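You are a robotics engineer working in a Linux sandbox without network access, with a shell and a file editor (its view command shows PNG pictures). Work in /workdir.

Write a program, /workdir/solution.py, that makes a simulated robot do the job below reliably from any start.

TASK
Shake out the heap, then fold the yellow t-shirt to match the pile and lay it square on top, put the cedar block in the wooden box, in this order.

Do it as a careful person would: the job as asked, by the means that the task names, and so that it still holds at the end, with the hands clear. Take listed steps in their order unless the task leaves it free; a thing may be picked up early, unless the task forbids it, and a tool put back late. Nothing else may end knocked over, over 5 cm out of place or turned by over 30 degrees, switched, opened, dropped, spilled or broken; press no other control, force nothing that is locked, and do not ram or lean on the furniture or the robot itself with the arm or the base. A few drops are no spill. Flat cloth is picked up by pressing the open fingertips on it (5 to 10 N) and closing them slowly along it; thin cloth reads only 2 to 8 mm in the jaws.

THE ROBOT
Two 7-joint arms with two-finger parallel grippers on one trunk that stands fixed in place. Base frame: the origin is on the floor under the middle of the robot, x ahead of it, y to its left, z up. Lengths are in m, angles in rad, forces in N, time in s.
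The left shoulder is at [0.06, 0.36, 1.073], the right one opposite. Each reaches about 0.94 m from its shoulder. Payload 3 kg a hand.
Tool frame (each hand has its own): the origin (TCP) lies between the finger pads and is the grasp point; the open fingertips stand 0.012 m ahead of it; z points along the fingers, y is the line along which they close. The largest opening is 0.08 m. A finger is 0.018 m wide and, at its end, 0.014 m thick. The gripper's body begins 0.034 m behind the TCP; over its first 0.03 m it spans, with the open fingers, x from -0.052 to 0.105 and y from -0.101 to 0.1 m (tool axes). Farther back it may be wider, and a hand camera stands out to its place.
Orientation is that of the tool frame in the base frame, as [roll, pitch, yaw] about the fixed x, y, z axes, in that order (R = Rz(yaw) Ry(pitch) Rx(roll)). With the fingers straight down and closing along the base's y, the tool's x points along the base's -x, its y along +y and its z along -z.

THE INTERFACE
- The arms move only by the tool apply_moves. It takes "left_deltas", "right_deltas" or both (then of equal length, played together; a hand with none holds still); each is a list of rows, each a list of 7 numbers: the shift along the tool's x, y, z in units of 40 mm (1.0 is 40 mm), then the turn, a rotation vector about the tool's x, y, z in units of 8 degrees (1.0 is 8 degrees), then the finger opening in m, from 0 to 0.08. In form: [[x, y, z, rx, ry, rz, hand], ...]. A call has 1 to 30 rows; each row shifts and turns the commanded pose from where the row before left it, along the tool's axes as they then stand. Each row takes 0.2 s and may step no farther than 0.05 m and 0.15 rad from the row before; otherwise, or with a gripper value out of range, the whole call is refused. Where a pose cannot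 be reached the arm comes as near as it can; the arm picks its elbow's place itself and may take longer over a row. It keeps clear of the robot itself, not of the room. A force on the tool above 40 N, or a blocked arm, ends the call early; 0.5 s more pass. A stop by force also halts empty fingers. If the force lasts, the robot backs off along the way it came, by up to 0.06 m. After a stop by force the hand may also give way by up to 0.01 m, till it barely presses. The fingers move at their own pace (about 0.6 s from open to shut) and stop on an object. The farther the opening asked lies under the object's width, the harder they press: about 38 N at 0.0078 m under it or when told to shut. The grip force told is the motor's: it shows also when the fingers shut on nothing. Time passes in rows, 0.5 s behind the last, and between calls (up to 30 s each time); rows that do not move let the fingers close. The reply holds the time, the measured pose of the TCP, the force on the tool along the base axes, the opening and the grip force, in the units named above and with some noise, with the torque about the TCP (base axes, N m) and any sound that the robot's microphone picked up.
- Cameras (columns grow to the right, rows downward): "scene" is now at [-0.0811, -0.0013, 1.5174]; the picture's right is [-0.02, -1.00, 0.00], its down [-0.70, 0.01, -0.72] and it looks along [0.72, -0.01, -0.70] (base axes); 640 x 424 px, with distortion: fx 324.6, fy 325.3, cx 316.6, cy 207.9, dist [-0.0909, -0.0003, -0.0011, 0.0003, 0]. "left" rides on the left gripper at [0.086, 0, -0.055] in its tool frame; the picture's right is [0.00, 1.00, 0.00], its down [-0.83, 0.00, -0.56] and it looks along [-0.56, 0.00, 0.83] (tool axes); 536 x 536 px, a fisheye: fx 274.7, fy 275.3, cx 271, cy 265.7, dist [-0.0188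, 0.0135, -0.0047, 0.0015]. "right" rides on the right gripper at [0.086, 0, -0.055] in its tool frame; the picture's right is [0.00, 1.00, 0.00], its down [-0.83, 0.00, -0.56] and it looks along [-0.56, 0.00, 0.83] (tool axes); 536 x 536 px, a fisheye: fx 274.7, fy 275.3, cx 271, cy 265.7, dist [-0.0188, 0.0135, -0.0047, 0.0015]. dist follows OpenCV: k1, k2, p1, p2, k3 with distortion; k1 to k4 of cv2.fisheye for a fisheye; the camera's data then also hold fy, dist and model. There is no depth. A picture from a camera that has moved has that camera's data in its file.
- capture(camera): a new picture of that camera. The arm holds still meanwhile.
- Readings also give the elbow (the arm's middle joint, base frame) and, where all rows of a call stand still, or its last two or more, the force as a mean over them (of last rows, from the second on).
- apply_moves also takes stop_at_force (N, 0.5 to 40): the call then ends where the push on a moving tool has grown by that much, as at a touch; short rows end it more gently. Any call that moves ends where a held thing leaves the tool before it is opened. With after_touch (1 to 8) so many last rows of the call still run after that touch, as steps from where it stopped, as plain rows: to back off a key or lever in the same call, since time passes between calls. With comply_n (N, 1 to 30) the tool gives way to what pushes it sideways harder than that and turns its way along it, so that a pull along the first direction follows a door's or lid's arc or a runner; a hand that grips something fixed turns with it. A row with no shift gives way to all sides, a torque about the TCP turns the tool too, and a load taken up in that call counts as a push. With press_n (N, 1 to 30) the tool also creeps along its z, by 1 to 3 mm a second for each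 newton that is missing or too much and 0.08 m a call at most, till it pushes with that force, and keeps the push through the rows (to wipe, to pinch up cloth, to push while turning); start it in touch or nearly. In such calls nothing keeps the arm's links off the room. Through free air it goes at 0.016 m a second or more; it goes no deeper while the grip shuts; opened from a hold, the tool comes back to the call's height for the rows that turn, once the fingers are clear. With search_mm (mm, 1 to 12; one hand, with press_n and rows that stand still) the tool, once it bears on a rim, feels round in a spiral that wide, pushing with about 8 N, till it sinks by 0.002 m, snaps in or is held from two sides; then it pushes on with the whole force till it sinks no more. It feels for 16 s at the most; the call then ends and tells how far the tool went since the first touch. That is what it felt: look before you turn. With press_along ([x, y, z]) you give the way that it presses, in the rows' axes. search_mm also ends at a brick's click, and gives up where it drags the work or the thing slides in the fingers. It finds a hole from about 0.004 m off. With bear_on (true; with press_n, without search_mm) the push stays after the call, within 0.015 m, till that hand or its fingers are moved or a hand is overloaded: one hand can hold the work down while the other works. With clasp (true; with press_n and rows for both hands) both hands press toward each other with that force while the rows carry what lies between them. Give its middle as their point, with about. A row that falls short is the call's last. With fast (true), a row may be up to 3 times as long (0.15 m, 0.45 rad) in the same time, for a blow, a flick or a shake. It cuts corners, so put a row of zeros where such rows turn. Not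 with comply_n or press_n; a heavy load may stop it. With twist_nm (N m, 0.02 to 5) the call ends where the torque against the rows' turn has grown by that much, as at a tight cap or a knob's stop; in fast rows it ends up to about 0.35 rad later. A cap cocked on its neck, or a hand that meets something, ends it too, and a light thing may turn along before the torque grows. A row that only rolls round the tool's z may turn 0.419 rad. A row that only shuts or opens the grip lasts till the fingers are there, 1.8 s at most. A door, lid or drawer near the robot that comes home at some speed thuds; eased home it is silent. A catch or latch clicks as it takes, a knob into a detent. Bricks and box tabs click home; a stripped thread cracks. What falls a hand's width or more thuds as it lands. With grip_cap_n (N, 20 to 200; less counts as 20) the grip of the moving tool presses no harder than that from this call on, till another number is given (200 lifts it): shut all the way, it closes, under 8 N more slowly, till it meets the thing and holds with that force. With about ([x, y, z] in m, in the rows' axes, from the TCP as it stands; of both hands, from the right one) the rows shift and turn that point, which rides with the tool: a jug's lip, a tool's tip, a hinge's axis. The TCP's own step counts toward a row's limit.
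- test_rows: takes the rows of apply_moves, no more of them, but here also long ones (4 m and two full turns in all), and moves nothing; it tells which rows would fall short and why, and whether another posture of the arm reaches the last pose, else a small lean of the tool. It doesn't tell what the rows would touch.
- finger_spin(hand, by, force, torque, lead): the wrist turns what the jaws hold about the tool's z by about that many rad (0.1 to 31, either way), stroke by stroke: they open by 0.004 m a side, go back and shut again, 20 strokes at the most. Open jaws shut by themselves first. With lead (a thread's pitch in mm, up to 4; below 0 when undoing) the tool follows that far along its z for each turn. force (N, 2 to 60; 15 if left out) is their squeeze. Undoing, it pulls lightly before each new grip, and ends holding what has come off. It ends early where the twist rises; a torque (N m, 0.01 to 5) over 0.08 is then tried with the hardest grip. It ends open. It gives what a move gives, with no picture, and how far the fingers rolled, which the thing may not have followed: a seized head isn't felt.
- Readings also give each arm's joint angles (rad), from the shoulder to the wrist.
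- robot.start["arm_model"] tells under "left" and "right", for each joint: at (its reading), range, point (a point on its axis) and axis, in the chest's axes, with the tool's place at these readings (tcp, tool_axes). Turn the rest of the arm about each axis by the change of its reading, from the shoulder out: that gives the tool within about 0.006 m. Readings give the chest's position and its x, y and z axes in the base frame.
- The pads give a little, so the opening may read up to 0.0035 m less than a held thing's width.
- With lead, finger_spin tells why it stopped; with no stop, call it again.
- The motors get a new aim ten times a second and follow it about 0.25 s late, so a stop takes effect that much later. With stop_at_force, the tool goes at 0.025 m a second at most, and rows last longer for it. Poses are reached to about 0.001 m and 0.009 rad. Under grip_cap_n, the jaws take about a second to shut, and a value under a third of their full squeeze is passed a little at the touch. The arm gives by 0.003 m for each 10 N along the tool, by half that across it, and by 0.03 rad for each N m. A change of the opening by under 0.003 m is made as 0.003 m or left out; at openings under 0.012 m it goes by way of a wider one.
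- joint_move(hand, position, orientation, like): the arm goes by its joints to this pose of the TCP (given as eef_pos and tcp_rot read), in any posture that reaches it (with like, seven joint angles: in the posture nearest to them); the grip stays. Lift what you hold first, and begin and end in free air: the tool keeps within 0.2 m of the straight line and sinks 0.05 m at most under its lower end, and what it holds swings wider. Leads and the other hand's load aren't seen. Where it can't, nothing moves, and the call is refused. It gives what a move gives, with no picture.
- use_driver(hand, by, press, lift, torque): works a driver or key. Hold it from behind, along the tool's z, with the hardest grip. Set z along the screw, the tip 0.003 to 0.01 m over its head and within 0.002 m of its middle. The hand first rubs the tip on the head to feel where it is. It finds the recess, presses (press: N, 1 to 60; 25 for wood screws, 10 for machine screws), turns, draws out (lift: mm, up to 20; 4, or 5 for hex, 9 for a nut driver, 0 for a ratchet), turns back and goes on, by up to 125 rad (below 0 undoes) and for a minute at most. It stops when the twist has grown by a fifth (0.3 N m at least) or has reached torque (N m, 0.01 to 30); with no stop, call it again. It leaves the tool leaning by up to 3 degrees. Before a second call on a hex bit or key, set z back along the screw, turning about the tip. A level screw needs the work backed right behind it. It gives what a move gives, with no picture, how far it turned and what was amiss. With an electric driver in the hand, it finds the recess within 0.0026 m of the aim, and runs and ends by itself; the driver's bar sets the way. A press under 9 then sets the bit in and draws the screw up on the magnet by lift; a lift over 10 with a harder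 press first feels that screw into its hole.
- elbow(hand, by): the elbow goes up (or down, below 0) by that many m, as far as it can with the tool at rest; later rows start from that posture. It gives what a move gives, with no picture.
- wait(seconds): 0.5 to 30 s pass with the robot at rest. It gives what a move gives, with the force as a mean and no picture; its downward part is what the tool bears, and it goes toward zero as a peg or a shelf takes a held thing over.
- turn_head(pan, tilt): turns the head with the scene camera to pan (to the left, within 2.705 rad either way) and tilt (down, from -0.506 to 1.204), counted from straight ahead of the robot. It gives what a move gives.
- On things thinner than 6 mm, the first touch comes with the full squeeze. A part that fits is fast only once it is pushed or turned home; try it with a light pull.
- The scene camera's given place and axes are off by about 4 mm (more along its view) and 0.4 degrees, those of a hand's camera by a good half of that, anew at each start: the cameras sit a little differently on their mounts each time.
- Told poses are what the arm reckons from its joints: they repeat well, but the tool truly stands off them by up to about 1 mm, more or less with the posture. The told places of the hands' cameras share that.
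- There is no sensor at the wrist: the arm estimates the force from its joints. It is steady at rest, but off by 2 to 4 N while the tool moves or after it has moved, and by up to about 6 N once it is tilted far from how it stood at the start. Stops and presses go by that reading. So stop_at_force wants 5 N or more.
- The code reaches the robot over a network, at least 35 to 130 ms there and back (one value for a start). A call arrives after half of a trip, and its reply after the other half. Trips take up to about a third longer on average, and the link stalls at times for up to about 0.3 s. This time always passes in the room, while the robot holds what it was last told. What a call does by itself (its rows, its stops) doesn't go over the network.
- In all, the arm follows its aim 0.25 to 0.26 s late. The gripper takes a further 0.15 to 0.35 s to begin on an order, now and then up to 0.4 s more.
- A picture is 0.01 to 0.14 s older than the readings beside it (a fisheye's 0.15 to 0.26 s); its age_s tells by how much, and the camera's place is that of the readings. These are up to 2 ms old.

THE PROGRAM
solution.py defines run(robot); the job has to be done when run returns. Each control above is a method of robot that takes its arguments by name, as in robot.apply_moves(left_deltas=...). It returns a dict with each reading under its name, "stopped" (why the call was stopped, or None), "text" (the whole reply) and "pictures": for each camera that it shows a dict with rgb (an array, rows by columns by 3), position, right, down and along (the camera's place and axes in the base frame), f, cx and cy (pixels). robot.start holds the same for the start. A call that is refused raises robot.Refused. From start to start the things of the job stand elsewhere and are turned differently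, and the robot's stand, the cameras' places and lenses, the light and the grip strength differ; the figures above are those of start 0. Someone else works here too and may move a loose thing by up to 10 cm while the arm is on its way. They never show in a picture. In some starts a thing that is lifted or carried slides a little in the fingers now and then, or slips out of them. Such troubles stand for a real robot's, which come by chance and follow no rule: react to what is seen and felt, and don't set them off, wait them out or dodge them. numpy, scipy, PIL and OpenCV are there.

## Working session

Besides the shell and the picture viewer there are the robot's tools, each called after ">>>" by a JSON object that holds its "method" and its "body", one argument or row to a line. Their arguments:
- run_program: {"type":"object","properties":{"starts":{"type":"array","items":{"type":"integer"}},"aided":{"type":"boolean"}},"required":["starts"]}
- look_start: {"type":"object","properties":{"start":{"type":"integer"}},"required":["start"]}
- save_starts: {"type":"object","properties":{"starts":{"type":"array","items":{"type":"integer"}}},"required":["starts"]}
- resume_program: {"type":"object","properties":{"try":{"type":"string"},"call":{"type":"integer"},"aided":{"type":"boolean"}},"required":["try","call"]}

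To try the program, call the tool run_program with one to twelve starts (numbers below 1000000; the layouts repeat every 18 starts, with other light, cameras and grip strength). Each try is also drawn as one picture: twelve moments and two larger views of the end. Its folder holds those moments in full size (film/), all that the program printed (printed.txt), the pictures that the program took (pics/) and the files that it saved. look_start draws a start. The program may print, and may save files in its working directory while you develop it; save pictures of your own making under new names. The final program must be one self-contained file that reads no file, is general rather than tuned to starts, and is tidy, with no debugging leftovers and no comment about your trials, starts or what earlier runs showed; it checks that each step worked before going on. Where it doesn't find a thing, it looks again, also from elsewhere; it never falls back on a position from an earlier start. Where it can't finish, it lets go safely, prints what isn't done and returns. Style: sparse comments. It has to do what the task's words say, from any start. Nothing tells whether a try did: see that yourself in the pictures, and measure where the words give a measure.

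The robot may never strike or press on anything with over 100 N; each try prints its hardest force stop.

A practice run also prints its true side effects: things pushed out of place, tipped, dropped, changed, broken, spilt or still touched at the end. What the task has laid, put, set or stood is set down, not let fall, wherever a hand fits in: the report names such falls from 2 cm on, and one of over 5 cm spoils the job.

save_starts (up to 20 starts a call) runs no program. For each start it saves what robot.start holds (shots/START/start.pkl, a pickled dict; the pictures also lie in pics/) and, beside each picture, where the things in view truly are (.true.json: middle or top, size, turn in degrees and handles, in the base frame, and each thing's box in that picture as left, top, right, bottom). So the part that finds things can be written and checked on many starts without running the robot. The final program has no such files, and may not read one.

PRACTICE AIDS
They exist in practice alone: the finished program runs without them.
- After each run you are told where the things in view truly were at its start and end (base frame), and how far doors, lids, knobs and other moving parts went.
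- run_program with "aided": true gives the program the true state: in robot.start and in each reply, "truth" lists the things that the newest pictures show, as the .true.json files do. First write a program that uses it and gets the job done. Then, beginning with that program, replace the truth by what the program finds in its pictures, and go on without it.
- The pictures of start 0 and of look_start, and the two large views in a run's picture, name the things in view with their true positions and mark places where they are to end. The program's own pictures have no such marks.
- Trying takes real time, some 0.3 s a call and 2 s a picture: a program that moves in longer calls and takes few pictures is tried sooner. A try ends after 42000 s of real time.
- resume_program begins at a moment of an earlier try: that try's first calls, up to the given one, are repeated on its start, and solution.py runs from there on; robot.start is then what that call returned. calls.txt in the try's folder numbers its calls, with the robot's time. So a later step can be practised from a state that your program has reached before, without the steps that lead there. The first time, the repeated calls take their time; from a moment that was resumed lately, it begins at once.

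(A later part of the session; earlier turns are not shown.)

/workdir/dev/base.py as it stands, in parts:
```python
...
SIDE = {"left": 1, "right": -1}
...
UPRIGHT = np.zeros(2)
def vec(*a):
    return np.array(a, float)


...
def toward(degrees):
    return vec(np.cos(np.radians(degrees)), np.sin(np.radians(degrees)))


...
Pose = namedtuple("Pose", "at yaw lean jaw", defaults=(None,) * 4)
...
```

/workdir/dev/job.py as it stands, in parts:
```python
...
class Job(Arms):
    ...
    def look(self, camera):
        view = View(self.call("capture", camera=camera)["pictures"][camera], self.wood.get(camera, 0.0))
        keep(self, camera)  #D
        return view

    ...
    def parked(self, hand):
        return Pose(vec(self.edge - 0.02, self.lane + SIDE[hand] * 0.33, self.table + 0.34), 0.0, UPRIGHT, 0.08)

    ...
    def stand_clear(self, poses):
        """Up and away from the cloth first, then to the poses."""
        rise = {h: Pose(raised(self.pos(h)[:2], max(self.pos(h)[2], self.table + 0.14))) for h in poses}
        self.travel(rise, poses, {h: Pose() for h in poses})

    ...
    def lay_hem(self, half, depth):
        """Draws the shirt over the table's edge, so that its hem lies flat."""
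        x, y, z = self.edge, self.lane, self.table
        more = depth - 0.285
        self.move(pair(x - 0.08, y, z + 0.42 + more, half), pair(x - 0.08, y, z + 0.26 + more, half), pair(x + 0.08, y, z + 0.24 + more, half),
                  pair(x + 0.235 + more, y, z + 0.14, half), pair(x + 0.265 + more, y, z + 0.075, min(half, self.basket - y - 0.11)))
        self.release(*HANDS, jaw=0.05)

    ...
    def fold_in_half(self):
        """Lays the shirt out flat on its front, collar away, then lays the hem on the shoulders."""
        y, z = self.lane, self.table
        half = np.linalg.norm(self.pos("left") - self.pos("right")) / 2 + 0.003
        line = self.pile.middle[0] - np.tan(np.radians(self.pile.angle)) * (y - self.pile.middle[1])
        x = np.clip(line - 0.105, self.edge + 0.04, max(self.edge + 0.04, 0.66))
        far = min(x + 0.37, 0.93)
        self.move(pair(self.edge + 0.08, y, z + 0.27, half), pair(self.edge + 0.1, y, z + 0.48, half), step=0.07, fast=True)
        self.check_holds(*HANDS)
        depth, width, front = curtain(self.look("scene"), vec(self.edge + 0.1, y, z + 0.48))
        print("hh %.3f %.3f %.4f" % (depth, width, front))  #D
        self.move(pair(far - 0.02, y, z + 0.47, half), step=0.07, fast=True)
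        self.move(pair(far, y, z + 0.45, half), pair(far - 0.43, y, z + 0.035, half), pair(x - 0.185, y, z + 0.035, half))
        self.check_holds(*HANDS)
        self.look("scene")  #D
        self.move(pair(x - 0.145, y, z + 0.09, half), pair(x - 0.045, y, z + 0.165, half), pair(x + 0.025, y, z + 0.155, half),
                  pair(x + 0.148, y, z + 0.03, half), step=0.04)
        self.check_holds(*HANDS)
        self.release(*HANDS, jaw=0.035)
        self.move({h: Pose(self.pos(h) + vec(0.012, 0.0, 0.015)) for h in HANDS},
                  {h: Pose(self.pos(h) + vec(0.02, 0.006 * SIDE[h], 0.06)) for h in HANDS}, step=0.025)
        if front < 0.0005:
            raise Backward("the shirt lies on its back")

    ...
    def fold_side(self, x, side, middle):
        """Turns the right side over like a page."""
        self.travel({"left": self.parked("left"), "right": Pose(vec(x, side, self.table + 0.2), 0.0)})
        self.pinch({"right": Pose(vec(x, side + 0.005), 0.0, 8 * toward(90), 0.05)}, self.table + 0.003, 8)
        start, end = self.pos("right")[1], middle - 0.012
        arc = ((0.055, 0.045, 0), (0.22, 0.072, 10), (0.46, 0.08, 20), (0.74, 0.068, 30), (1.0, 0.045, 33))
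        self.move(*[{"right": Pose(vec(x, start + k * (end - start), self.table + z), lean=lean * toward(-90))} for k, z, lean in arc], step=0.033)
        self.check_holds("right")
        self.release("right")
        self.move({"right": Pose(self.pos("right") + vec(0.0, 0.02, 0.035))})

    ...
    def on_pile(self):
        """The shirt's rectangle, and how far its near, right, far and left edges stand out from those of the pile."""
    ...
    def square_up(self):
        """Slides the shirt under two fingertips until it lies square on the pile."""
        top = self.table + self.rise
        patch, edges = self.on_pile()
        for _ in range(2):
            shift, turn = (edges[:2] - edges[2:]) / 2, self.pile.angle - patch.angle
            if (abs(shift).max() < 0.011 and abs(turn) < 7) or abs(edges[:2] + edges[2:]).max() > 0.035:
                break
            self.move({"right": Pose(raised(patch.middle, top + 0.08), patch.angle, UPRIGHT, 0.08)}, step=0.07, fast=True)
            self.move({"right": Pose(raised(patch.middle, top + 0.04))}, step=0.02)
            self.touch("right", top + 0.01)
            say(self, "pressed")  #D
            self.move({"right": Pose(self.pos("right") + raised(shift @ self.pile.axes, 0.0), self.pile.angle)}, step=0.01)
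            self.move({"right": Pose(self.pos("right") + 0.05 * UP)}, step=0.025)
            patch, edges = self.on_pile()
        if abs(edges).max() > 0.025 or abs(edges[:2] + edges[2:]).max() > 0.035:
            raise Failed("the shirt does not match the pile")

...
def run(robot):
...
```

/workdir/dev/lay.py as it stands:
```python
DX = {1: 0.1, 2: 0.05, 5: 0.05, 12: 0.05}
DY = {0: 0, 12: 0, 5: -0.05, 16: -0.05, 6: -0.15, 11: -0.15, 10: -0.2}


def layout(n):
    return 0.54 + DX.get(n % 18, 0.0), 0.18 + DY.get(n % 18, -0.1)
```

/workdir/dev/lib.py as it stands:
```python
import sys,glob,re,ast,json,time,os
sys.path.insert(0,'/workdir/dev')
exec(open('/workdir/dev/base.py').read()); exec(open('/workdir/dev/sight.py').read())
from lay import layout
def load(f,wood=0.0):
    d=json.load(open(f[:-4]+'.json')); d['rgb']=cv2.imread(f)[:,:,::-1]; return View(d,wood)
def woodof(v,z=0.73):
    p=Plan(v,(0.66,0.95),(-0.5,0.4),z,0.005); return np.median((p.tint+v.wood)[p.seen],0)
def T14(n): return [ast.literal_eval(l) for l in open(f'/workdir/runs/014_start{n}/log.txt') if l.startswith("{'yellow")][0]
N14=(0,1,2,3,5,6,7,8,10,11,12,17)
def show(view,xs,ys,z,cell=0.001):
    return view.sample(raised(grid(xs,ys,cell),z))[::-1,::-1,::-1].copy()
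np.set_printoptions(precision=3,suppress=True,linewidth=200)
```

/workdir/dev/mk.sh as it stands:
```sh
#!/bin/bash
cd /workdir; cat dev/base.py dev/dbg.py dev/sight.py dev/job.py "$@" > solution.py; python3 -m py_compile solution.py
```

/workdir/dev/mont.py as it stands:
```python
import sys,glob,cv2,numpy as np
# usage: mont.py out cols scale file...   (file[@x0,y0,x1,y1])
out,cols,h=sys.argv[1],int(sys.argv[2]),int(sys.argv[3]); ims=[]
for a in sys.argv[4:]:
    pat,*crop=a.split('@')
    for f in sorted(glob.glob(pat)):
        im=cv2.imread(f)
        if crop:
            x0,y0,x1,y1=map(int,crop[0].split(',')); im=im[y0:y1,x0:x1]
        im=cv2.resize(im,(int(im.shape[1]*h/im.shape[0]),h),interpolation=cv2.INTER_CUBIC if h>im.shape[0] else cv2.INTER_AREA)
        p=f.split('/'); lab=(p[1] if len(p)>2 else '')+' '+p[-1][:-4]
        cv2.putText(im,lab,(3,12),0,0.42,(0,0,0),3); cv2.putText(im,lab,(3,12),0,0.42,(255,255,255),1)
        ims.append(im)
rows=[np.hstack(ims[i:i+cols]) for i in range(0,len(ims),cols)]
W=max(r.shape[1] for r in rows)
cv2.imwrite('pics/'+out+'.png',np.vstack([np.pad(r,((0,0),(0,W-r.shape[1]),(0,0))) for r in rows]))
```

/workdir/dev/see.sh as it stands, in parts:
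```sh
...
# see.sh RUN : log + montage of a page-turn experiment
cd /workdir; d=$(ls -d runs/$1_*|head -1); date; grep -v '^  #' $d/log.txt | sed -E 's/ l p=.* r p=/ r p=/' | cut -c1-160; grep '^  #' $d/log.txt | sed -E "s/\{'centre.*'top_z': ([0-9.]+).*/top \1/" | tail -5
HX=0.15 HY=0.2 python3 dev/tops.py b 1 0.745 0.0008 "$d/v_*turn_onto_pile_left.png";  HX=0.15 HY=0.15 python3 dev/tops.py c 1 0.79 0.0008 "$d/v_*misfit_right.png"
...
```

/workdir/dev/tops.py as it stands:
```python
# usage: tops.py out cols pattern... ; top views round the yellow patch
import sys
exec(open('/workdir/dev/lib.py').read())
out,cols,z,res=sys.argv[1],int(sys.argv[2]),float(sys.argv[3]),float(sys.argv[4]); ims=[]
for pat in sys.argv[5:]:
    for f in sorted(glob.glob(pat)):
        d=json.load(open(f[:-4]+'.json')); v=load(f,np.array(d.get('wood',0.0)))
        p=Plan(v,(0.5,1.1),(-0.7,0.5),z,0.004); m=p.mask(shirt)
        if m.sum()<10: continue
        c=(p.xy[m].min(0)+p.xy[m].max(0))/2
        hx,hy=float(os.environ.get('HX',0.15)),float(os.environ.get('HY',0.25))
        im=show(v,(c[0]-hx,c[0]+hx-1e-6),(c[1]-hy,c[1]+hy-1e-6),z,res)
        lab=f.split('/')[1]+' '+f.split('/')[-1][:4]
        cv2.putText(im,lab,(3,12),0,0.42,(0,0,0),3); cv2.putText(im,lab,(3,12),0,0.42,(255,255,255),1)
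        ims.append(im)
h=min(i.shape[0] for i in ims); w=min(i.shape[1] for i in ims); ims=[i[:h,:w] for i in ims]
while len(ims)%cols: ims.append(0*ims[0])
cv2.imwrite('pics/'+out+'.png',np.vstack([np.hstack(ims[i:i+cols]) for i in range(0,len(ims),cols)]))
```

```bash
cd /workdir; python3 - <<'E'
s=open('dev/job.py').read()
def rep(a,b):
    global s
    assert s.count(a)==1,a
    s=s.replace(a,b)
rep("Pose(vec(x, side + 0.005), 0.0, 8 * toward(90), 0.05)","Pose(vec(x, side + 0.005), 0.0, UPRIGHT, 0.05)")
rep("((0.055, 0.045, 0), (0.22, 0.072, 10)","((0.055, 0.045, 3), (0.22, 0.072, 11)")
rep("z + 0.075, min(half, self.basket - y - 0.11)))","z + 0.085, 0.14))")
rep("vec(0.02, 0.006 * SIDE[h], 0.06)","vec(0.02, 0.0, 0.06)")
rep("""        patch, edges = self.on_pile()
        for _ in range(2):""","""        patch, edges = self.on_pile()
        self.stand_clear({"left": Pose(vec(self.edge - 0.02, self.pile.middle[1] + 0.26, self.table + 0.13), -60.0, 25 * toward(-60), 0.08), "right": self.parked("right")._replace(at=vec(0.6, self.pile.middle[1] - 0.15, 1.1))})  #D
        self.look("left")  #D
        self.stand_clear({"left": self.parked("left")})  #D
        for _ in range(2):""")
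open('dev/job.py','w').write(s)
E
dev/mk.sh; (python3 dev/mock4.py 0 1 2 2>&1 | cut -c1-220 > /tmp/m1 &  SWAP=1 python3 dev/mock4.py 10 12 17 2>&1 | cut -c1-220 > /tmp/m2; wait); cat /tmp/m1 /tmp/m2 | grep -v -E "let_block_go|square_up.*0\.0\)\}"
```

```text
start 0
  block moved 0.05
  time 102 calls 60 0.727 0.54 0.049 -0.07 0.169 0.443
start 1
  block moved 0.016
  block moved 0.05
  time 111 calls 69 0.729 0.64 0.047 -0.174 0.067 0.347
start 2
  block moved 0.05
  time 102 calls 60 0.731 0.595 0.047 -0.173 0.062 0.328
start 10
  HIT ['move', 'fold_in_half', '<module>'] {('left', 'basket'): np.float64(-0.021)}
  HIT ['move', 'release', 'fold_in_half'] {('left', 'basket'): np.float64(-0.021)}
  HIT ['move', 'fold_in_half', '<module>'] {('left', 'basket'): np.float64(-0.006)}
  block moved 0.05
  time 118 calls 69 0.734 0.538 0.045 -0.261 -0.029 0.214
start 12
  HIT ['move', 'lay_hem', '<module>'] {('right', 'rim'): np.float64(-0.005)}
  HIT ['move', 'release', 'lay_hem'] {('right', 'rim'): np.float64(-0.005)}
  HIT ['move', 'fold_in_half', '<module>'] {('right', 'rim'): np.float64(-0.003)}
  HIT ['move', 'release', 'fold_in_half'] {('right', 'rim'): np.float64(-0.003)}
  block moved 0.05
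  time 120 calls 69 0.733 0.592 0.047 -0.063 0.174 0.444
start 17
  block moved 0.05
  time 115 calls 68 0.737 0.541 0.049 -0.169 0.069 0.341
```

>>> {"method": "run_program", "body": {
  "starts": [19,20,22,23,24,25,26,28,29,30,32,35],
  "aided": true
}}

```text
start 19: the program ran to its end; ended at 133 s after 75 calls; force stops 0; side effects: none; picture: runs/019_start19/film.png
truly, at the start (base frame, m): yellow t-shirt middle [0.799, 0.177, 0.762], its own corners (two of the hem, then the upper outer ends) [[0.795, 0.256, 0.731], [0.804, 0.184, 0.731], [0.701, 0.128, 0.731], [0.876, 0.232, 0.731]], the middle of its top edge [0.777, 0.093, 0.735], 20% lying open; cedar block middle [0.712, -0.528, 0.74], turned -97.0 degrees; folded green t-shirt middle [0.818, -0.277, 0.766], turned -89.0 degrees
truly, at the end (base frame, m): yellow t-shirt middle [0.809, -0.28, 0.791], its own corners (two of the hem, then the upper outer ends) [[0.883, -0.274, 0.784], [0.891, -0.322, 0.779], [0.834, -0.248, 0.779], [0.849, -0.206, 0.788]], the middle of its top edge [0.922, -0.285, 0.778], 30% lying open; cedar block middle [0.804, -0.418, 0.745], turned 1.0 degrees; folded green t-shirt middle [0.818, -0.277, 0.766], turned -89.0 degrees; wooden box middle [0.825, -0.31, 0.75], turned -90.0 degrees; folded blue t-shirt middle [0.829, -0.284, 0.745], turned -91.0 degrees; pink basket middle [0.873, 0.497, 0.772], turned 8.0 degrees

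start 20: the program ran to its end; ended at 131 s after 75 calls; force stops 0; side effects: none; picture: runs/019_start20/film.png
truly, at the start (base frame, m): yellow t-shirt middle [0.731, 0.183, 0.762], its own corners (two of the hem, then the upper outer ends) [[0.735, 0.104, 0.731], [0.726, 0.176, 0.731], [0.829, 0.232, 0.731], [0.654, 0.128, 0.731]], the middle of its top edge [0.753, 0.267, 0.735], 21% lying open; cedar block middle [0.67, -0.542, 0.74], turned -70.0 degrees; wooden box top [0.775, -0.31, 0.735], turned -90.0 degrees; folded green t-shirt middle [0.768, -0.277, 0.766], turned -89.0 degrees; wooden box middle [0.775, -0.31, 0.75], turned -90.0 degrees; folded blue t-shirt middle [0.779, -0.284, 0.745], turned -91.0 degrees
truly, at the end (base frame, m): yellow t-shirt middle [0.764, -0.28, 0.792], its own corners (two of the hem, then the upper outer ends) [[0.83, -0.237, 0.795], [0.853, -0.308, 0.78], [0.795, -0.232, 0.778], [0.773, -0.321, 0.785]], the middle of its top edge [0.876, -0.275, 0.778], 27% lying open; cedar block middle [0.758, -0.417, 0.745], turned 1.0 degrees; folded green t-shirt middle [0.768, -0.277, 0.766], turned -89.0 degrees; pink basket middle [0.788, 0.464, 0.772], turned -1.0 degrees; wooden box middle [0.775, -0.31, 0.75], turned -90.0 degrees; folded blue t-shirt middle [0.779, -0.284, 0.745], turned -91.0 degrees

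start 22: the program ran to its end; ended at 153 s after 92 calls; force stops 0; side effects: none; picture: runs/019_start22/film.png
truly, at the start (base frame, m): yellow t-shirt middle [0.681, 0.183, 0.762], its own corners (two of the hem, then the upper outer ends) [[0.685, 0.104, 0.731], [0.676, 0.176, 0.731], [0.779, 0.232, 0.731], [0.604, 0.128, 0.731]], the middle of its top edge [0.703, 0.267, 0.735], 21% lying open; cedar block middle [0.608, -0.529, 0.74], turned -85.0 degrees; wooden box top [0.728, -0.31, 0.735], turned -93.0 degrees; folded green t-shirt middle [0.723, -0.276, 0.766], turned -92.0 degrees; folded blue t-shirt middle [0.733, -0.287, 0.745], turned -95.0 degrees; wooden box middle [0.728, -0.31, 0.75], turned -93.0 degrees; pink basket middle [0.719, 0.481, 0.772], turned -2.0 degrees
truly, at the end (base frame, m): yellow t-shirt middle [0.713, -0.276, 0.791], its own corners (two of the hem, then the upper outer ends) [[0.793, -0.273, 0.785], [0.799, -0.299, 0.787], [0.738, -0.217, 0.777], [0.727, -0.204, 0.792]], the middle of its top edge [0.828, -0.295, 0.781], 27% lying open; cedar block middle [0.702, -0.418, 0.745], turned -2.0 degrees; pink basket middle [0.719, 0.481, 0.772], turned -2.0 degrees; folded green t-shirt middle [0.723, -0.276, 0.766], turned -92.0 degrees; wooden box middle [0.728, -0.31, 0.75], turned -93.0 degrees; folded blue t-shirt middle [0.733, -0.287, 0.745], turned -95.0 degrees

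start 23: the program ran to its end; ended at 187 s after 111 calls; force stops 0; side effects: none; picture: runs/019_start23/film.png
truly, at the start (base frame, m): yellow t-shirt middle [0.731, 0.233, 0.762], its own corners (two of the hem, then the upper outer ends) [[0.735, 0.154, 0.731], [0.726, 0.226, 0.731], [0.829, 0.282, 0.731], [0.654, 0.178, 0.731]], the middle of its top edge [0.753, 0.317, 0.735], 21% lying open; cedar block middle [0.676, -0.468, 0.74], turned -72.0 degrees; wooden box top [0.775, -0.259, 0.735], turned -90.0 degrees; folded green t-shirt middle [0.768, -0.225, 0.766], turned -89.0 degrees; folded blue t-shirt middle [0.779, -0.233, 0.745], turned -92.0 degrees; wooden box middle [0.775, -0.259, 0.75], turned -90.0 degrees
truly, at the end (base frame, m): yellow t-shirt middle [0.751, -0.234, 0.788], its own corners (two of the hem, then the upper outer ends) [[0.86, -0.221, 0.778], [0.833, -0.267, 0.778], [0.773, -0.208, 0.778], [0.762, -0.298, 0.786]], the middle of its top edge [0.86, -0.212, 0.792], 26% lying open; cedar block middle [0.751, -0.365, 0.745], turned 0.0 degrees; folded green t-shirt middle [0.768, -0.225, 0.766], turned -89.0 degrees; wooden box middle [0.775, -0.259, 0.75], turned -90.0 degrees; pink basket middle [0.796, 0.532, 0.772], turned -1.0 degrees; folded blue t-shirt middle [0.779, -0.233, 0.745], turned -92.0 degrees

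start 24: the program ran to its end; ended at 136 s after 75 calls; force stops 0; side effects: none; picture: runs/019_start24/film.png
truly, at the start (base frame, m): yellow t-shirt middle [0.681, 0.133, 0.762], its own corners (two of the hem, then the upper outer ends) [[0.685, 0.054, 0.731], [0.676, 0.126, 0.731], [0.779, 0.182, 0.731], [0.604, 0.078, 0.731]], the middle of its top edge [0.703, 0.217, 0.735], 21% lying open; cedar block middle [0.611, -0.578, 0.74], turned -91.0 degrees; wooden box top [0.708, -0.361, 0.735], turned -94.0 degrees; folded green t-shirt middle [0.704, -0.328, 0.766], turned -92.0 degrees; wooden box middle [0.708, -0.361, 0.75], turned -94.0 degrees; folded blue t-shirt middle [0.714, -0.339, 0.745], turned -95.0 degrees
truly, at the end (base frame, m): yellow t-shirt middle [0.693, -0.336, 0.788], its own corners (two of the hem, then the upper outer ends) [[0.74, -0.294, 0.792], [0.782, -0.432, 0.756], [0.723, -0.376, 0.778], [0.691, -0.366, 0.789]], the middle of its top edge [0.801, -0.313, 0.779], 29% lying open; cedar block middle [0.68, -0.465, 0.745], turned -3.0 degrees; folded green t-shirt middle [0.704, -0.328, 0.766], turned -92.0 degrees; wooden box middle [0.708, -0.361, 0.75], turned -94.0 degrees; pink basket middle [0.743, 0.43, 0.772], turned 0.0 degrees; folded blue t-shirt middle [0.714, -0.339, 0.745], turned -95.0 degrees

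start 25: the program ran to its end; ended at 154 s after 98 calls; force stops 0; side effects: none; picture: runs/019_start25/film.png
truly, at the start (base frame, m): yellow t-shirt middle [0.681, 0.183, 0.762], its own corners (two of the hem, then the upper outer ends) [[0.685, 0.104, 0.731], [0.676, 0.176, 0.731], [0.779, 0.232, 0.731], [0.604, 0.128, 0.731]], the middle of its top edge [0.703, 0.267, 0.735], 21% lying open; cedar block middle [0.623, -0.519, 0.74], turned -79.0 degrees; wooden box top [0.741, -0.306, 0.735], turned -85.0 degrees; folded green t-shirt middle [0.732, -0.273, 0.766], turned -84.0 degrees; folded blue t-shirt middle [0.745, -0.276, 0.745], turned -86.0 degrees; wooden box middle [0.741, -0.306, 0.75], turned -85.0 degrees; pink basket middle [0.728, 0.477, 0.772], turned 7.0 degrees
truly, at the end (base frame, m): yellow t-shirt middle [0.727, -0.281, 0.789], its own corners (two of the hem, then the upper outer ends) [[0.784, -0.242, 0.791], [0.828, -0.297, 0.778], [0.75, -0.229, 0.777], [0.742, -0.329, 0.786]], the middle of its top edge [0.834, -0.261, 0.778], 26% lying open; cedar block middle [0.732, -0.416, 0.745], turned 5.0 degrees; pink basket middle [0.728, 0.477, 0.772], turned 7.0 degrees; folded green t-shirt middle [0.732, -0.273, 0.766], turned -84.0 degrees; wooden box middle [0.741, -0.306, 0.75], turned -85.0 degrees; folded blue t-shirt middle [0.745, -0.276, 0.745], turned -86.0 degrees

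start 26: the program ran to its end; ended at 133 s after 75 calls; force stops 0; side effects: none; picture: runs/019_start26/film.png
truly, at the start (base frame, m): yellow t-shirt middle [0.699, 0.177, 0.762], its own corners (two of the hem, then the upper outer ends) [[0.695, 0.256, 0.731], [0.704, 0.184, 0.731], [0.601, 0.128, 0.731], [0.776, 0.232, 0.731]], the middle of its top edge [0.677, 0.093, 0.735], 20% lying open; cedar block middle [0.596, -0.544, 0.74], turned -96.0 degrees; wooden box top [0.722, -0.309, 0.735], turned -87.0 degrees; folded green t-shirt middle [0.713, -0.276, 0.766], turned -86.0 degrees; folded blue t-shirt middle [0.727, -0.281, 0.745], turned -88.0 degrees; wooden box middle [0.722, -0.309, 0.75], turned -87.0 degrees
truly, at the end (base frame, m): yellow t-shirt middle [0.706, -0.275, 0.791], its own corners (two of the hem, then the upper outer ends) [[0.778, -0.266, 0.78], [0.806, -0.289, 0.782], [0.736, -0.204, 0.778], [0.715, -0.157, 0.789]], the middle of its top edge [0.818, -0.28, 0.78], 27% lying open; cedar block middle [0.703, -0.412, 0.745], turned 4.0 degrees; folded green t-shirt middle [0.713, -0.276, 0.766], turned -86.0 degrees; wooden box middle [0.722, -0.309, 0.75], turned -87.0 degrees; folded blue t-shirt middle [0.727, -0.281, 0.745], turned -88.0 degrees; pink basket middle [0.761, 0.472, 0.772], turned 13.0 degrees

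start 28: the program ran to its end; ended at 141 s after 82 calls; force stops 0; side effects: none; picture: runs/019_start28/film.png
truly, at the start (base frame, m): yellow t-shirt middle [0.699, 0.077, 0.762], its own corners (two of the hem, then the upper outer ends) [[0.695, 0.156, 0.731], [0.704, 0.084, 0.731], [0.601, 0.028, 0.731], [0.776, 0.132, 0.731]], the middle of its top edge [0.677, -0.007, 0.735], 20% lying open; cedar block middle [0.591, -0.577, 0.74], turned -109.0 degrees; wooden box top [0.798, -0.409, 0.735], turned -97.0 degrees; folded green t-shirt middle [0.795, -0.375, 0.766], turned -96.0 degrees; folded blue t-shirt middle [0.805, -0.389, 0.745], turned -98.0 degrees; wooden box middle [0.798, -0.409, 0.75], turned -97.0 degrees
truly, at the end (base frame, m): yellow t-shirt middle [0.787, -0.37, 0.791], its own corners (two of the hem, then the upper outer ends) [[0.873, -0.353, 0.778], [0.868, -0.465, 0.781], [0.815, -0.379, 0.778], [0.822, -0.292, 0.8]], the middle of its top edge [0.898, -0.374, 0.78], 29% lying open; cedar block middle [0.764, -0.512, 0.745], turned -6.0 degrees; folded green t-shirt middle [0.796, -0.375, 0.766], turned -96.0 degrees; pink basket middle [0.778, 0.375, 0.772], turned -8.0 degrees; wooden box middle [0.798, -0.409, 0.75], turned -97.0 degrees; folded blue t-shirt middle [0.805, -0.389, 0.745], turned -98.0 degrees

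start 29: the program ran to its end; ended at 172 s after 107 calls; force stops 0; side effects: none; picture: runs/019_start29/film.png
truly, at the start (base frame, m): yellow t-shirt middle [0.681, 0.133, 0.762], its own corners (two of the hem, then the upper outer ends) [[0.685, 0.054, 0.731], [0.676, 0.126, 0.731], [0.779, 0.182, 0.731], [0.604, 0.078, 0.731]], the middle of its top edge [0.703, 0.217, 0.735], 21% lying open; cedar block middle [0.599, -0.555, 0.74], turned -88.0 degrees; wooden box top [0.728, -0.362, 0.735], turned -89.0 degrees; folded green t-shirt middle [0.721, -0.329, 0.766], turned -88.0 degrees; folded blue t-shirt middle [0.732, -0.336, 0.745], turned -91.0 degrees; wooden box middle [0.728, -0.362, 0.75], turned -89.0 degrees
truly, at the end (base frame, m): yellow t-shirt middle [0.71, -0.332, 0.791], its own corners (two of the hem, then the upper outer ends) [[0.797, -0.311, 0.778], [0.802, -0.368, 0.783], [0.734, -0.295, 0.778], [0.715, -0.373, 0.786]], the middle of its top edge [0.825, -0.324, 0.783], 27% lying open; cedar block middle [0.71, -0.468, 0.745], turned 1.0 degrees; folded green t-shirt middle [0.721, -0.329, 0.766], turned -88.0 degrees; wooden box middle [0.728, -0.362, 0.75], turned -89.0 degrees; folded blue t-shirt middle [0.732, -0.336, 0.745], turned -91.0 degrees; pink basket middle [0.756, 0.427, 0.772], turned -6.0 degrees

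start 30: the program ran to its end; ended at 132 s after 75 calls; force stops 0; side effects: none; picture: runs/019_start30/film.png
truly, at the start (base frame, m): yellow t-shirt middle [0.749, 0.277, 0.762], its own corners (two of the hem, then the upper outer ends) [[0.745, 0.356, 0.731], [0.754, 0.284, 0.731], [0.651, 0.228, 0.731], [0.826, 0.332, 0.731]], the middle of its top edge [0.727, 0.193, 0.735], 20% lying open; cedar block middle [0.637, -0.421, 0.74], turned -99.0 degrees; wooden box top [0.782, -0.205, 0.735], turned -88.0 degrees; folded green t-shirt middle [0.774, -0.172, 0.766], turned -87.0 degrees; wooden box middle [0.782, -0.205, 0.75], turned -88.0 degrees; folded blue t-shirt middle [0.787, -0.178, 0.745], turned -89.0 degrees
truly, at the end (base frame, m): yellow t-shirt middle [0.77, -0.169, 0.791], its own corners (two of the hem, then the upper outer ends) [[0.845, -0.167, 0.778], [0.844, -0.199, 0.782], [0.782, -0.122, 0.777], [0.767, -0.111, 0.779]], the middle of its top edge [0.885, -0.174, 0.78], 27% lying open; cedar block middle [0.767, -0.312, 0.745], turned 3.0 degrees; folded green t-shirt middle [0.774, -0.172, 0.766], turned -87.0 degrees; wooden box middle [0.782, -0.205, 0.75], turned -88.0 degrees; folded blue t-shirt middle [0.787, -0.178, 0.745], turned -89.0 degrees; pink basket middle [0.829, 0.586, 0.772], turned -8.0 degrees

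start 32: the program ran to its end; ended at 127 s after 75 calls; force stops 0; side effects: none; picture: runs/019_start32/film.png
truly, at the start (base frame, m): yellow t-shirt middle [0.681, 0.183, 0.762], its own corners (two of the hem, then the upper outer ends) [[0.685, 0.104, 0.731], [0.676, 0.176, 0.731], [0.779, 0.232, 0.731], [0.604, 0.128, 0.731]], the middle of its top edge [0.703, 0.267, 0.735], 21% lying open; cedar block middle [0.609, -0.546, 0.74], turned -78.0 degrees; wooden box top [0.752, -0.31, 0.735], turned -92.0 degrees; folded green t-shirt middle [0.746, -0.276, 0.766], turned -91.0 degrees; folded blue t-shirt middle [0.757, -0.286, 0.745], turned -93.0 degrees; wooden box middle [0.752, -0.31, 0.75], turned -92.0 degrees
truly, at the end (base frame, m): yellow t-shirt middle [0.734, -0.277, 0.791], its own corners (two of the hem, then the upper outer ends) [[0.806, -0.231, 0.793], [0.831, -0.345, 0.783], [0.759, -0.252, 0.778], [0.747, -0.295, 0.781]], the middle of its top edge [0.842, -0.274, 0.778], 28% lying open; cedar block middle [0.722, -0.412, 0.745], turned -2.0 degrees; folded green t-shirt middle [0.746, -0.276, 0.766], turned -91.0 degrees; pink basket middle [0.757, 0.468, 0.772], turned -2.0 degrees; wooden box middle [0.752, -0.31, 0.75], turned -92.0 degrees; folded blue t-shirt middle [0.757, -0.286, 0.745], turned -93.0 degrees

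start 35: the program ran to its end; ended at 132 s after 75 calls; force stops 0; side effects: none; picture: runs/019_start35/film.png
truly, at the start (base frame, m): yellow t-shirt middle [0.681, 0.183, 0.762], its own corners (two of the hem, then the upper outer ends) [[0.685, 0.104, 0.731], [0.676, 0.176, 0.731], [0.779, 0.232, 0.731], [0.604, 0.128, 0.731]], the middle of its top edge [0.703, 0.267, 0.735], 21% lying open; cedar block middle [0.626, -0.54, 0.74], turned -64.0 degrees; wooden box top [0.71, -0.308, 0.735], turned -86.0 degrees; folded green t-shirt middle [0.701, -0.276, 0.766], turned -85.0 degrees; wooden box middle [0.71, -0.308, 0.75], turned -86.0 degrees; folded blue t-shirt middle [0.715, -0.28, 0.745], turned -88.0 degrees
truly, at the end (base frame, m): yellow t-shirt middle [0.687, -0.278, 0.792], its own corners (two of the hem, then the upper outer ends) [[0.767, -0.246, 0.778], [0.775, -0.291, 0.783], [0.708, -0.226, 0.778], [0.689, -0.208, 0.796]], the middle of its top edge [0.795, -0.273, 0.78], 26% lying open; cedar block middle [0.693, -0.411, 0.745], turned 4.0 degrees; folded green t-shirt middle [0.701, -0.276, 0.766], turned -85.0 degrees; wooden box middle [0.71, -0.308, 0.75], turned -86.0 degrees; pink basket middle [0.736, 0.485, 0.772], turned -2.0 degrees; folded blue t-shirt middle [0.715, -0.28, 0.745], turned -88.0 degrees
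```

```bash
cd /workdir
cat > dev/sum.sh <<'E'
#!/bin/bash
cd /workdir; for d in runs/$1_start*; do echo "== ${d##*start}: $(grep -v '^  #' $d/log.txt | grep -vE '^(pile|survey|cuff|touched|block|end|pressed|tip)' | sed -E 's/ real=[0-9]+ t=[0-9.]+//; s/ (l|r) p=\[[^]]*\] w=0\.0([0-9]{2})([0-9]) F=\[[^]]*\]( e=[0-9.]+)?/ \2.\3/g; s/ stop= None//; s/ (80|79)\.[0-9]//; s/hem \{.*\} ([0-9.]{5}).*/hem \1/; s/ near [0-9.]+//; s/ left [-0-9.]+//; s/ +/ /g; s/ 0\./ ./g' | tr '\n' '|')"; done
E
chmod +x dev/sum.sh; dev/sum.sh 019; HX=0.15 HY=0.15 python3 dev/tops.py a 5 0.79 0.0009 'runs/019_start*/v_*on_pile_right.png'
```

```text
== 19: pinched 02.6|hang yaw -81 print .0026|took tip 02.6 03.6|curtain .286 .304 .0000|hem .304|pinched 03.6 03.3|hh .410 .352 .0045|body len .218 width .318 out -0.358 .052|pinched 06.6|body len .222 width .218 out -0.222 .066|fold .059|pinched 08.6|placed [ .006 .011 -0.006 .001] [0.217 .199] -2.0|
== 20: pinched 04.6|hang yaw -99 print .0038|took tip 04.2 04.6|curtain .270 .304 .0000|hem .310|pinched 03.6 03.4|hh .402 .332 .0043|body len .218 width .324 out -0.362 .052|pinched 07.9|body len .221 width .222 out -0.232 .054|fold .067|pinched 07.2|placed [-0.006 .001 -0.002 -0.005] [0.206 .179] .0|
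== 22: pinched 03.6|hang yaw -99 print .0000|hang yaw -4 print .0000|took tip 02.5 00.0|hang yaw -4 print .0000|hang yaw 84 print .0000|took tip 02.4 03.7|curtain .290 .304 .0000|hem .309|pinched 03.4 03.4|hh .422 .308 .0044|body len .220 width .322 out -0.392 .050|pinched 04.6|body len .220 width .228 out -0.240 .054|fold .075|pinched 06.8|placed [-0. .002 -0.006 -0.002] [0.21 .183] -4.0|
== 23: pinched 03.9|hang yaw -93 print .0000|hang yaw 2 print .0000|took tip 03.5 00.0|hang yaw 2 print .0000|hang yaw 90 print .0000|took tip 03.5 03.9|curtain .294 .304 .0000|hem .306|pinched 03.5 03.5|hh .434 .300 .0046|body len .206 width .320 out -0.362 .048|pinched 08.6|body len .210 width .214 out -0.222 .054|fold .057|pinched 07.4|placed [ .009 .012 -0.017 -0.012] [0.211 .188] -3.5|placed [ .006 .007 -0.014 -0.008] [0.211 .189] -4.5|
== 24: pinched 04.1|hang yaw -102 print .0044|took tip 03.7 03.1|curtain .278 .308 .0000|hem .310|pinched 03.4 03.4|hh .422 .248 .0045|body len .214 width .322 out -0.360 .052|pinched 08.8|body len .212 width .218 out -0.220 .062|fold .055|pinched 07.5|placed [-0.005 .014 -0.014 .001] [0.199 .202] .0|
== 25: pinched 04.0|hang yaw -99 print .0000|hang yaw -4 print .0000|took tip 03.0 02.0|curtain .338 .296 .0000|hem .308|pinched 03.5 03.5|hh .390 .332 .0040|body len .212 width .326 out -0.370 .056|pinched 07.0|body len .212 width .228 out -0.234 .062|fold .071|pinched 07.3|placed [-0.009 .009 -0.007 -0.016] [0.202 .179] .5|placed [-0.009 .004 -0.006 -0.009] [0.204 .18 ] -0.5|
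== 26: pinched 04.4|hang yaw -81 print .0042|took tip 04.4 02.9|curtain .282 .308 .0000|hem .310|pinched 03.6 03.2|hh .414 .328 .0045|body len .218 width .324 out -0.412 .054|pinched 04.3|body len .222 width .230 out -0.250 .062|fold .081|pinched 04.9|placed [-0.004 -0.002 -0.004 .01 ] [0.203 .188] 2.0|
== 28: pinched 03.2|hang yaw -81 print .0032|took tip 03.1 03.2|curtain .266 .300 .0000|hem .308|pinched 03.2 03.4|hh .394 .288 .0041|body len .220 width .320 out -0.370 .038|pinched 06.8|body len .220 width .216 out -0.222 .044|fold .056|pinched 08.3|placed [-0.003 .021 -0.008 -0.005] [0.203 .203] -3.0|placed [-0.003 .013 -0.007 .004] [0.205 .203] -2.0|
== 29: pinched 04.0|hang yaw -102 print .0000|hang yaw -7 print .0000|took tip 03.4 02.0|curtain .238 .320 .0040|hang yaw -7 print .0004|hang yaw 80 print .0001|took tip 03.1 33.8|curtain .262 .300 .0000|hem .312|pinched 03.6 03.4|hh .398 .356 .0042|body len .216 width .320 out -0.354 .050|pinched 08.3|body len .216 width .220 out -0.226 .058|fold .063|pinched 08.1|placed [-0.002 .008 -0.009 -0.004] [0.21 .191] -1.0|
== 30: pinched 03.1|hang yaw -81 print .0028|took tip 03.1 03.7|curtain .298 .304 .0000|hem .308|pinched 03.1 03.3|hh .398 .332 .0042|body len .224 width .320 out -0.348 .058|pinched 06.4|body len .224 width .219 out -0.230 .056|fold .065|pinched 06.4|placed [-0. -0.004 -0.001 .002] [0.212 .181] -3.0|
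== 32: pinched 03.7|hang yaw -99 print .0044|took tip 03.4 02.6|curtain .290 .304 .0000|hem .308|pinched 03.3 03.4|hh .426 .244 .0047|body len .214 width .320 out -0.350 .058|pinched 08.2|body len .213 width .220 out -0.226 .068|fold .061|pinched 06.8|placed [ . .008 -0.014 .002] [0.2 .192] 1.0|
== 35: pinched 04.0|hang yaw -99 print .0035|took tip 03.8 02.4|curtain .302 .308 .0000|hem .310|pinched 03.5 03.8|hh .398 .304 .0040|body len .220 width .325 out -0.398 .040|pinched 06.7|body len .222 width .227 out -0.235 .049|fold .070|pinched 08.6|placed [ .006 .005 -0.013 -0.009] [0.209 .178] -1.5|
```

View /workdir/pics/a.png

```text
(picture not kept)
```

```bash
cd /workdir
python3 - <<'E'
import glob,subprocess
fs=[]
for d in sorted(glob.glob('runs/019_start*')):
    fs+=sorted(glob.glob(d+'/v_*_body_left.png'))[:2]
import os
subprocess.run(['python3','dev/tops.py','a','6','0.745','0.0014',*fs],env={**os.environ,'HX':'0.14','HY':'0.225'})
E
python3 dev/mont.py b 4 300 'runs/019_start*/v_*square_up_left.png@90,80,440,290'; for d in runs/019_start*; do grep on_pile $d/log.txt | tail -1 | sed -E "s/.*'top_z': ([0-9.]+).*/\1/" | tr '\n' ' '; done
```

```text
0.826 0.82 0.826 0.817 0.826 0.813 0.82 0.836 0.817 0.825 0.825 0.82 
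```

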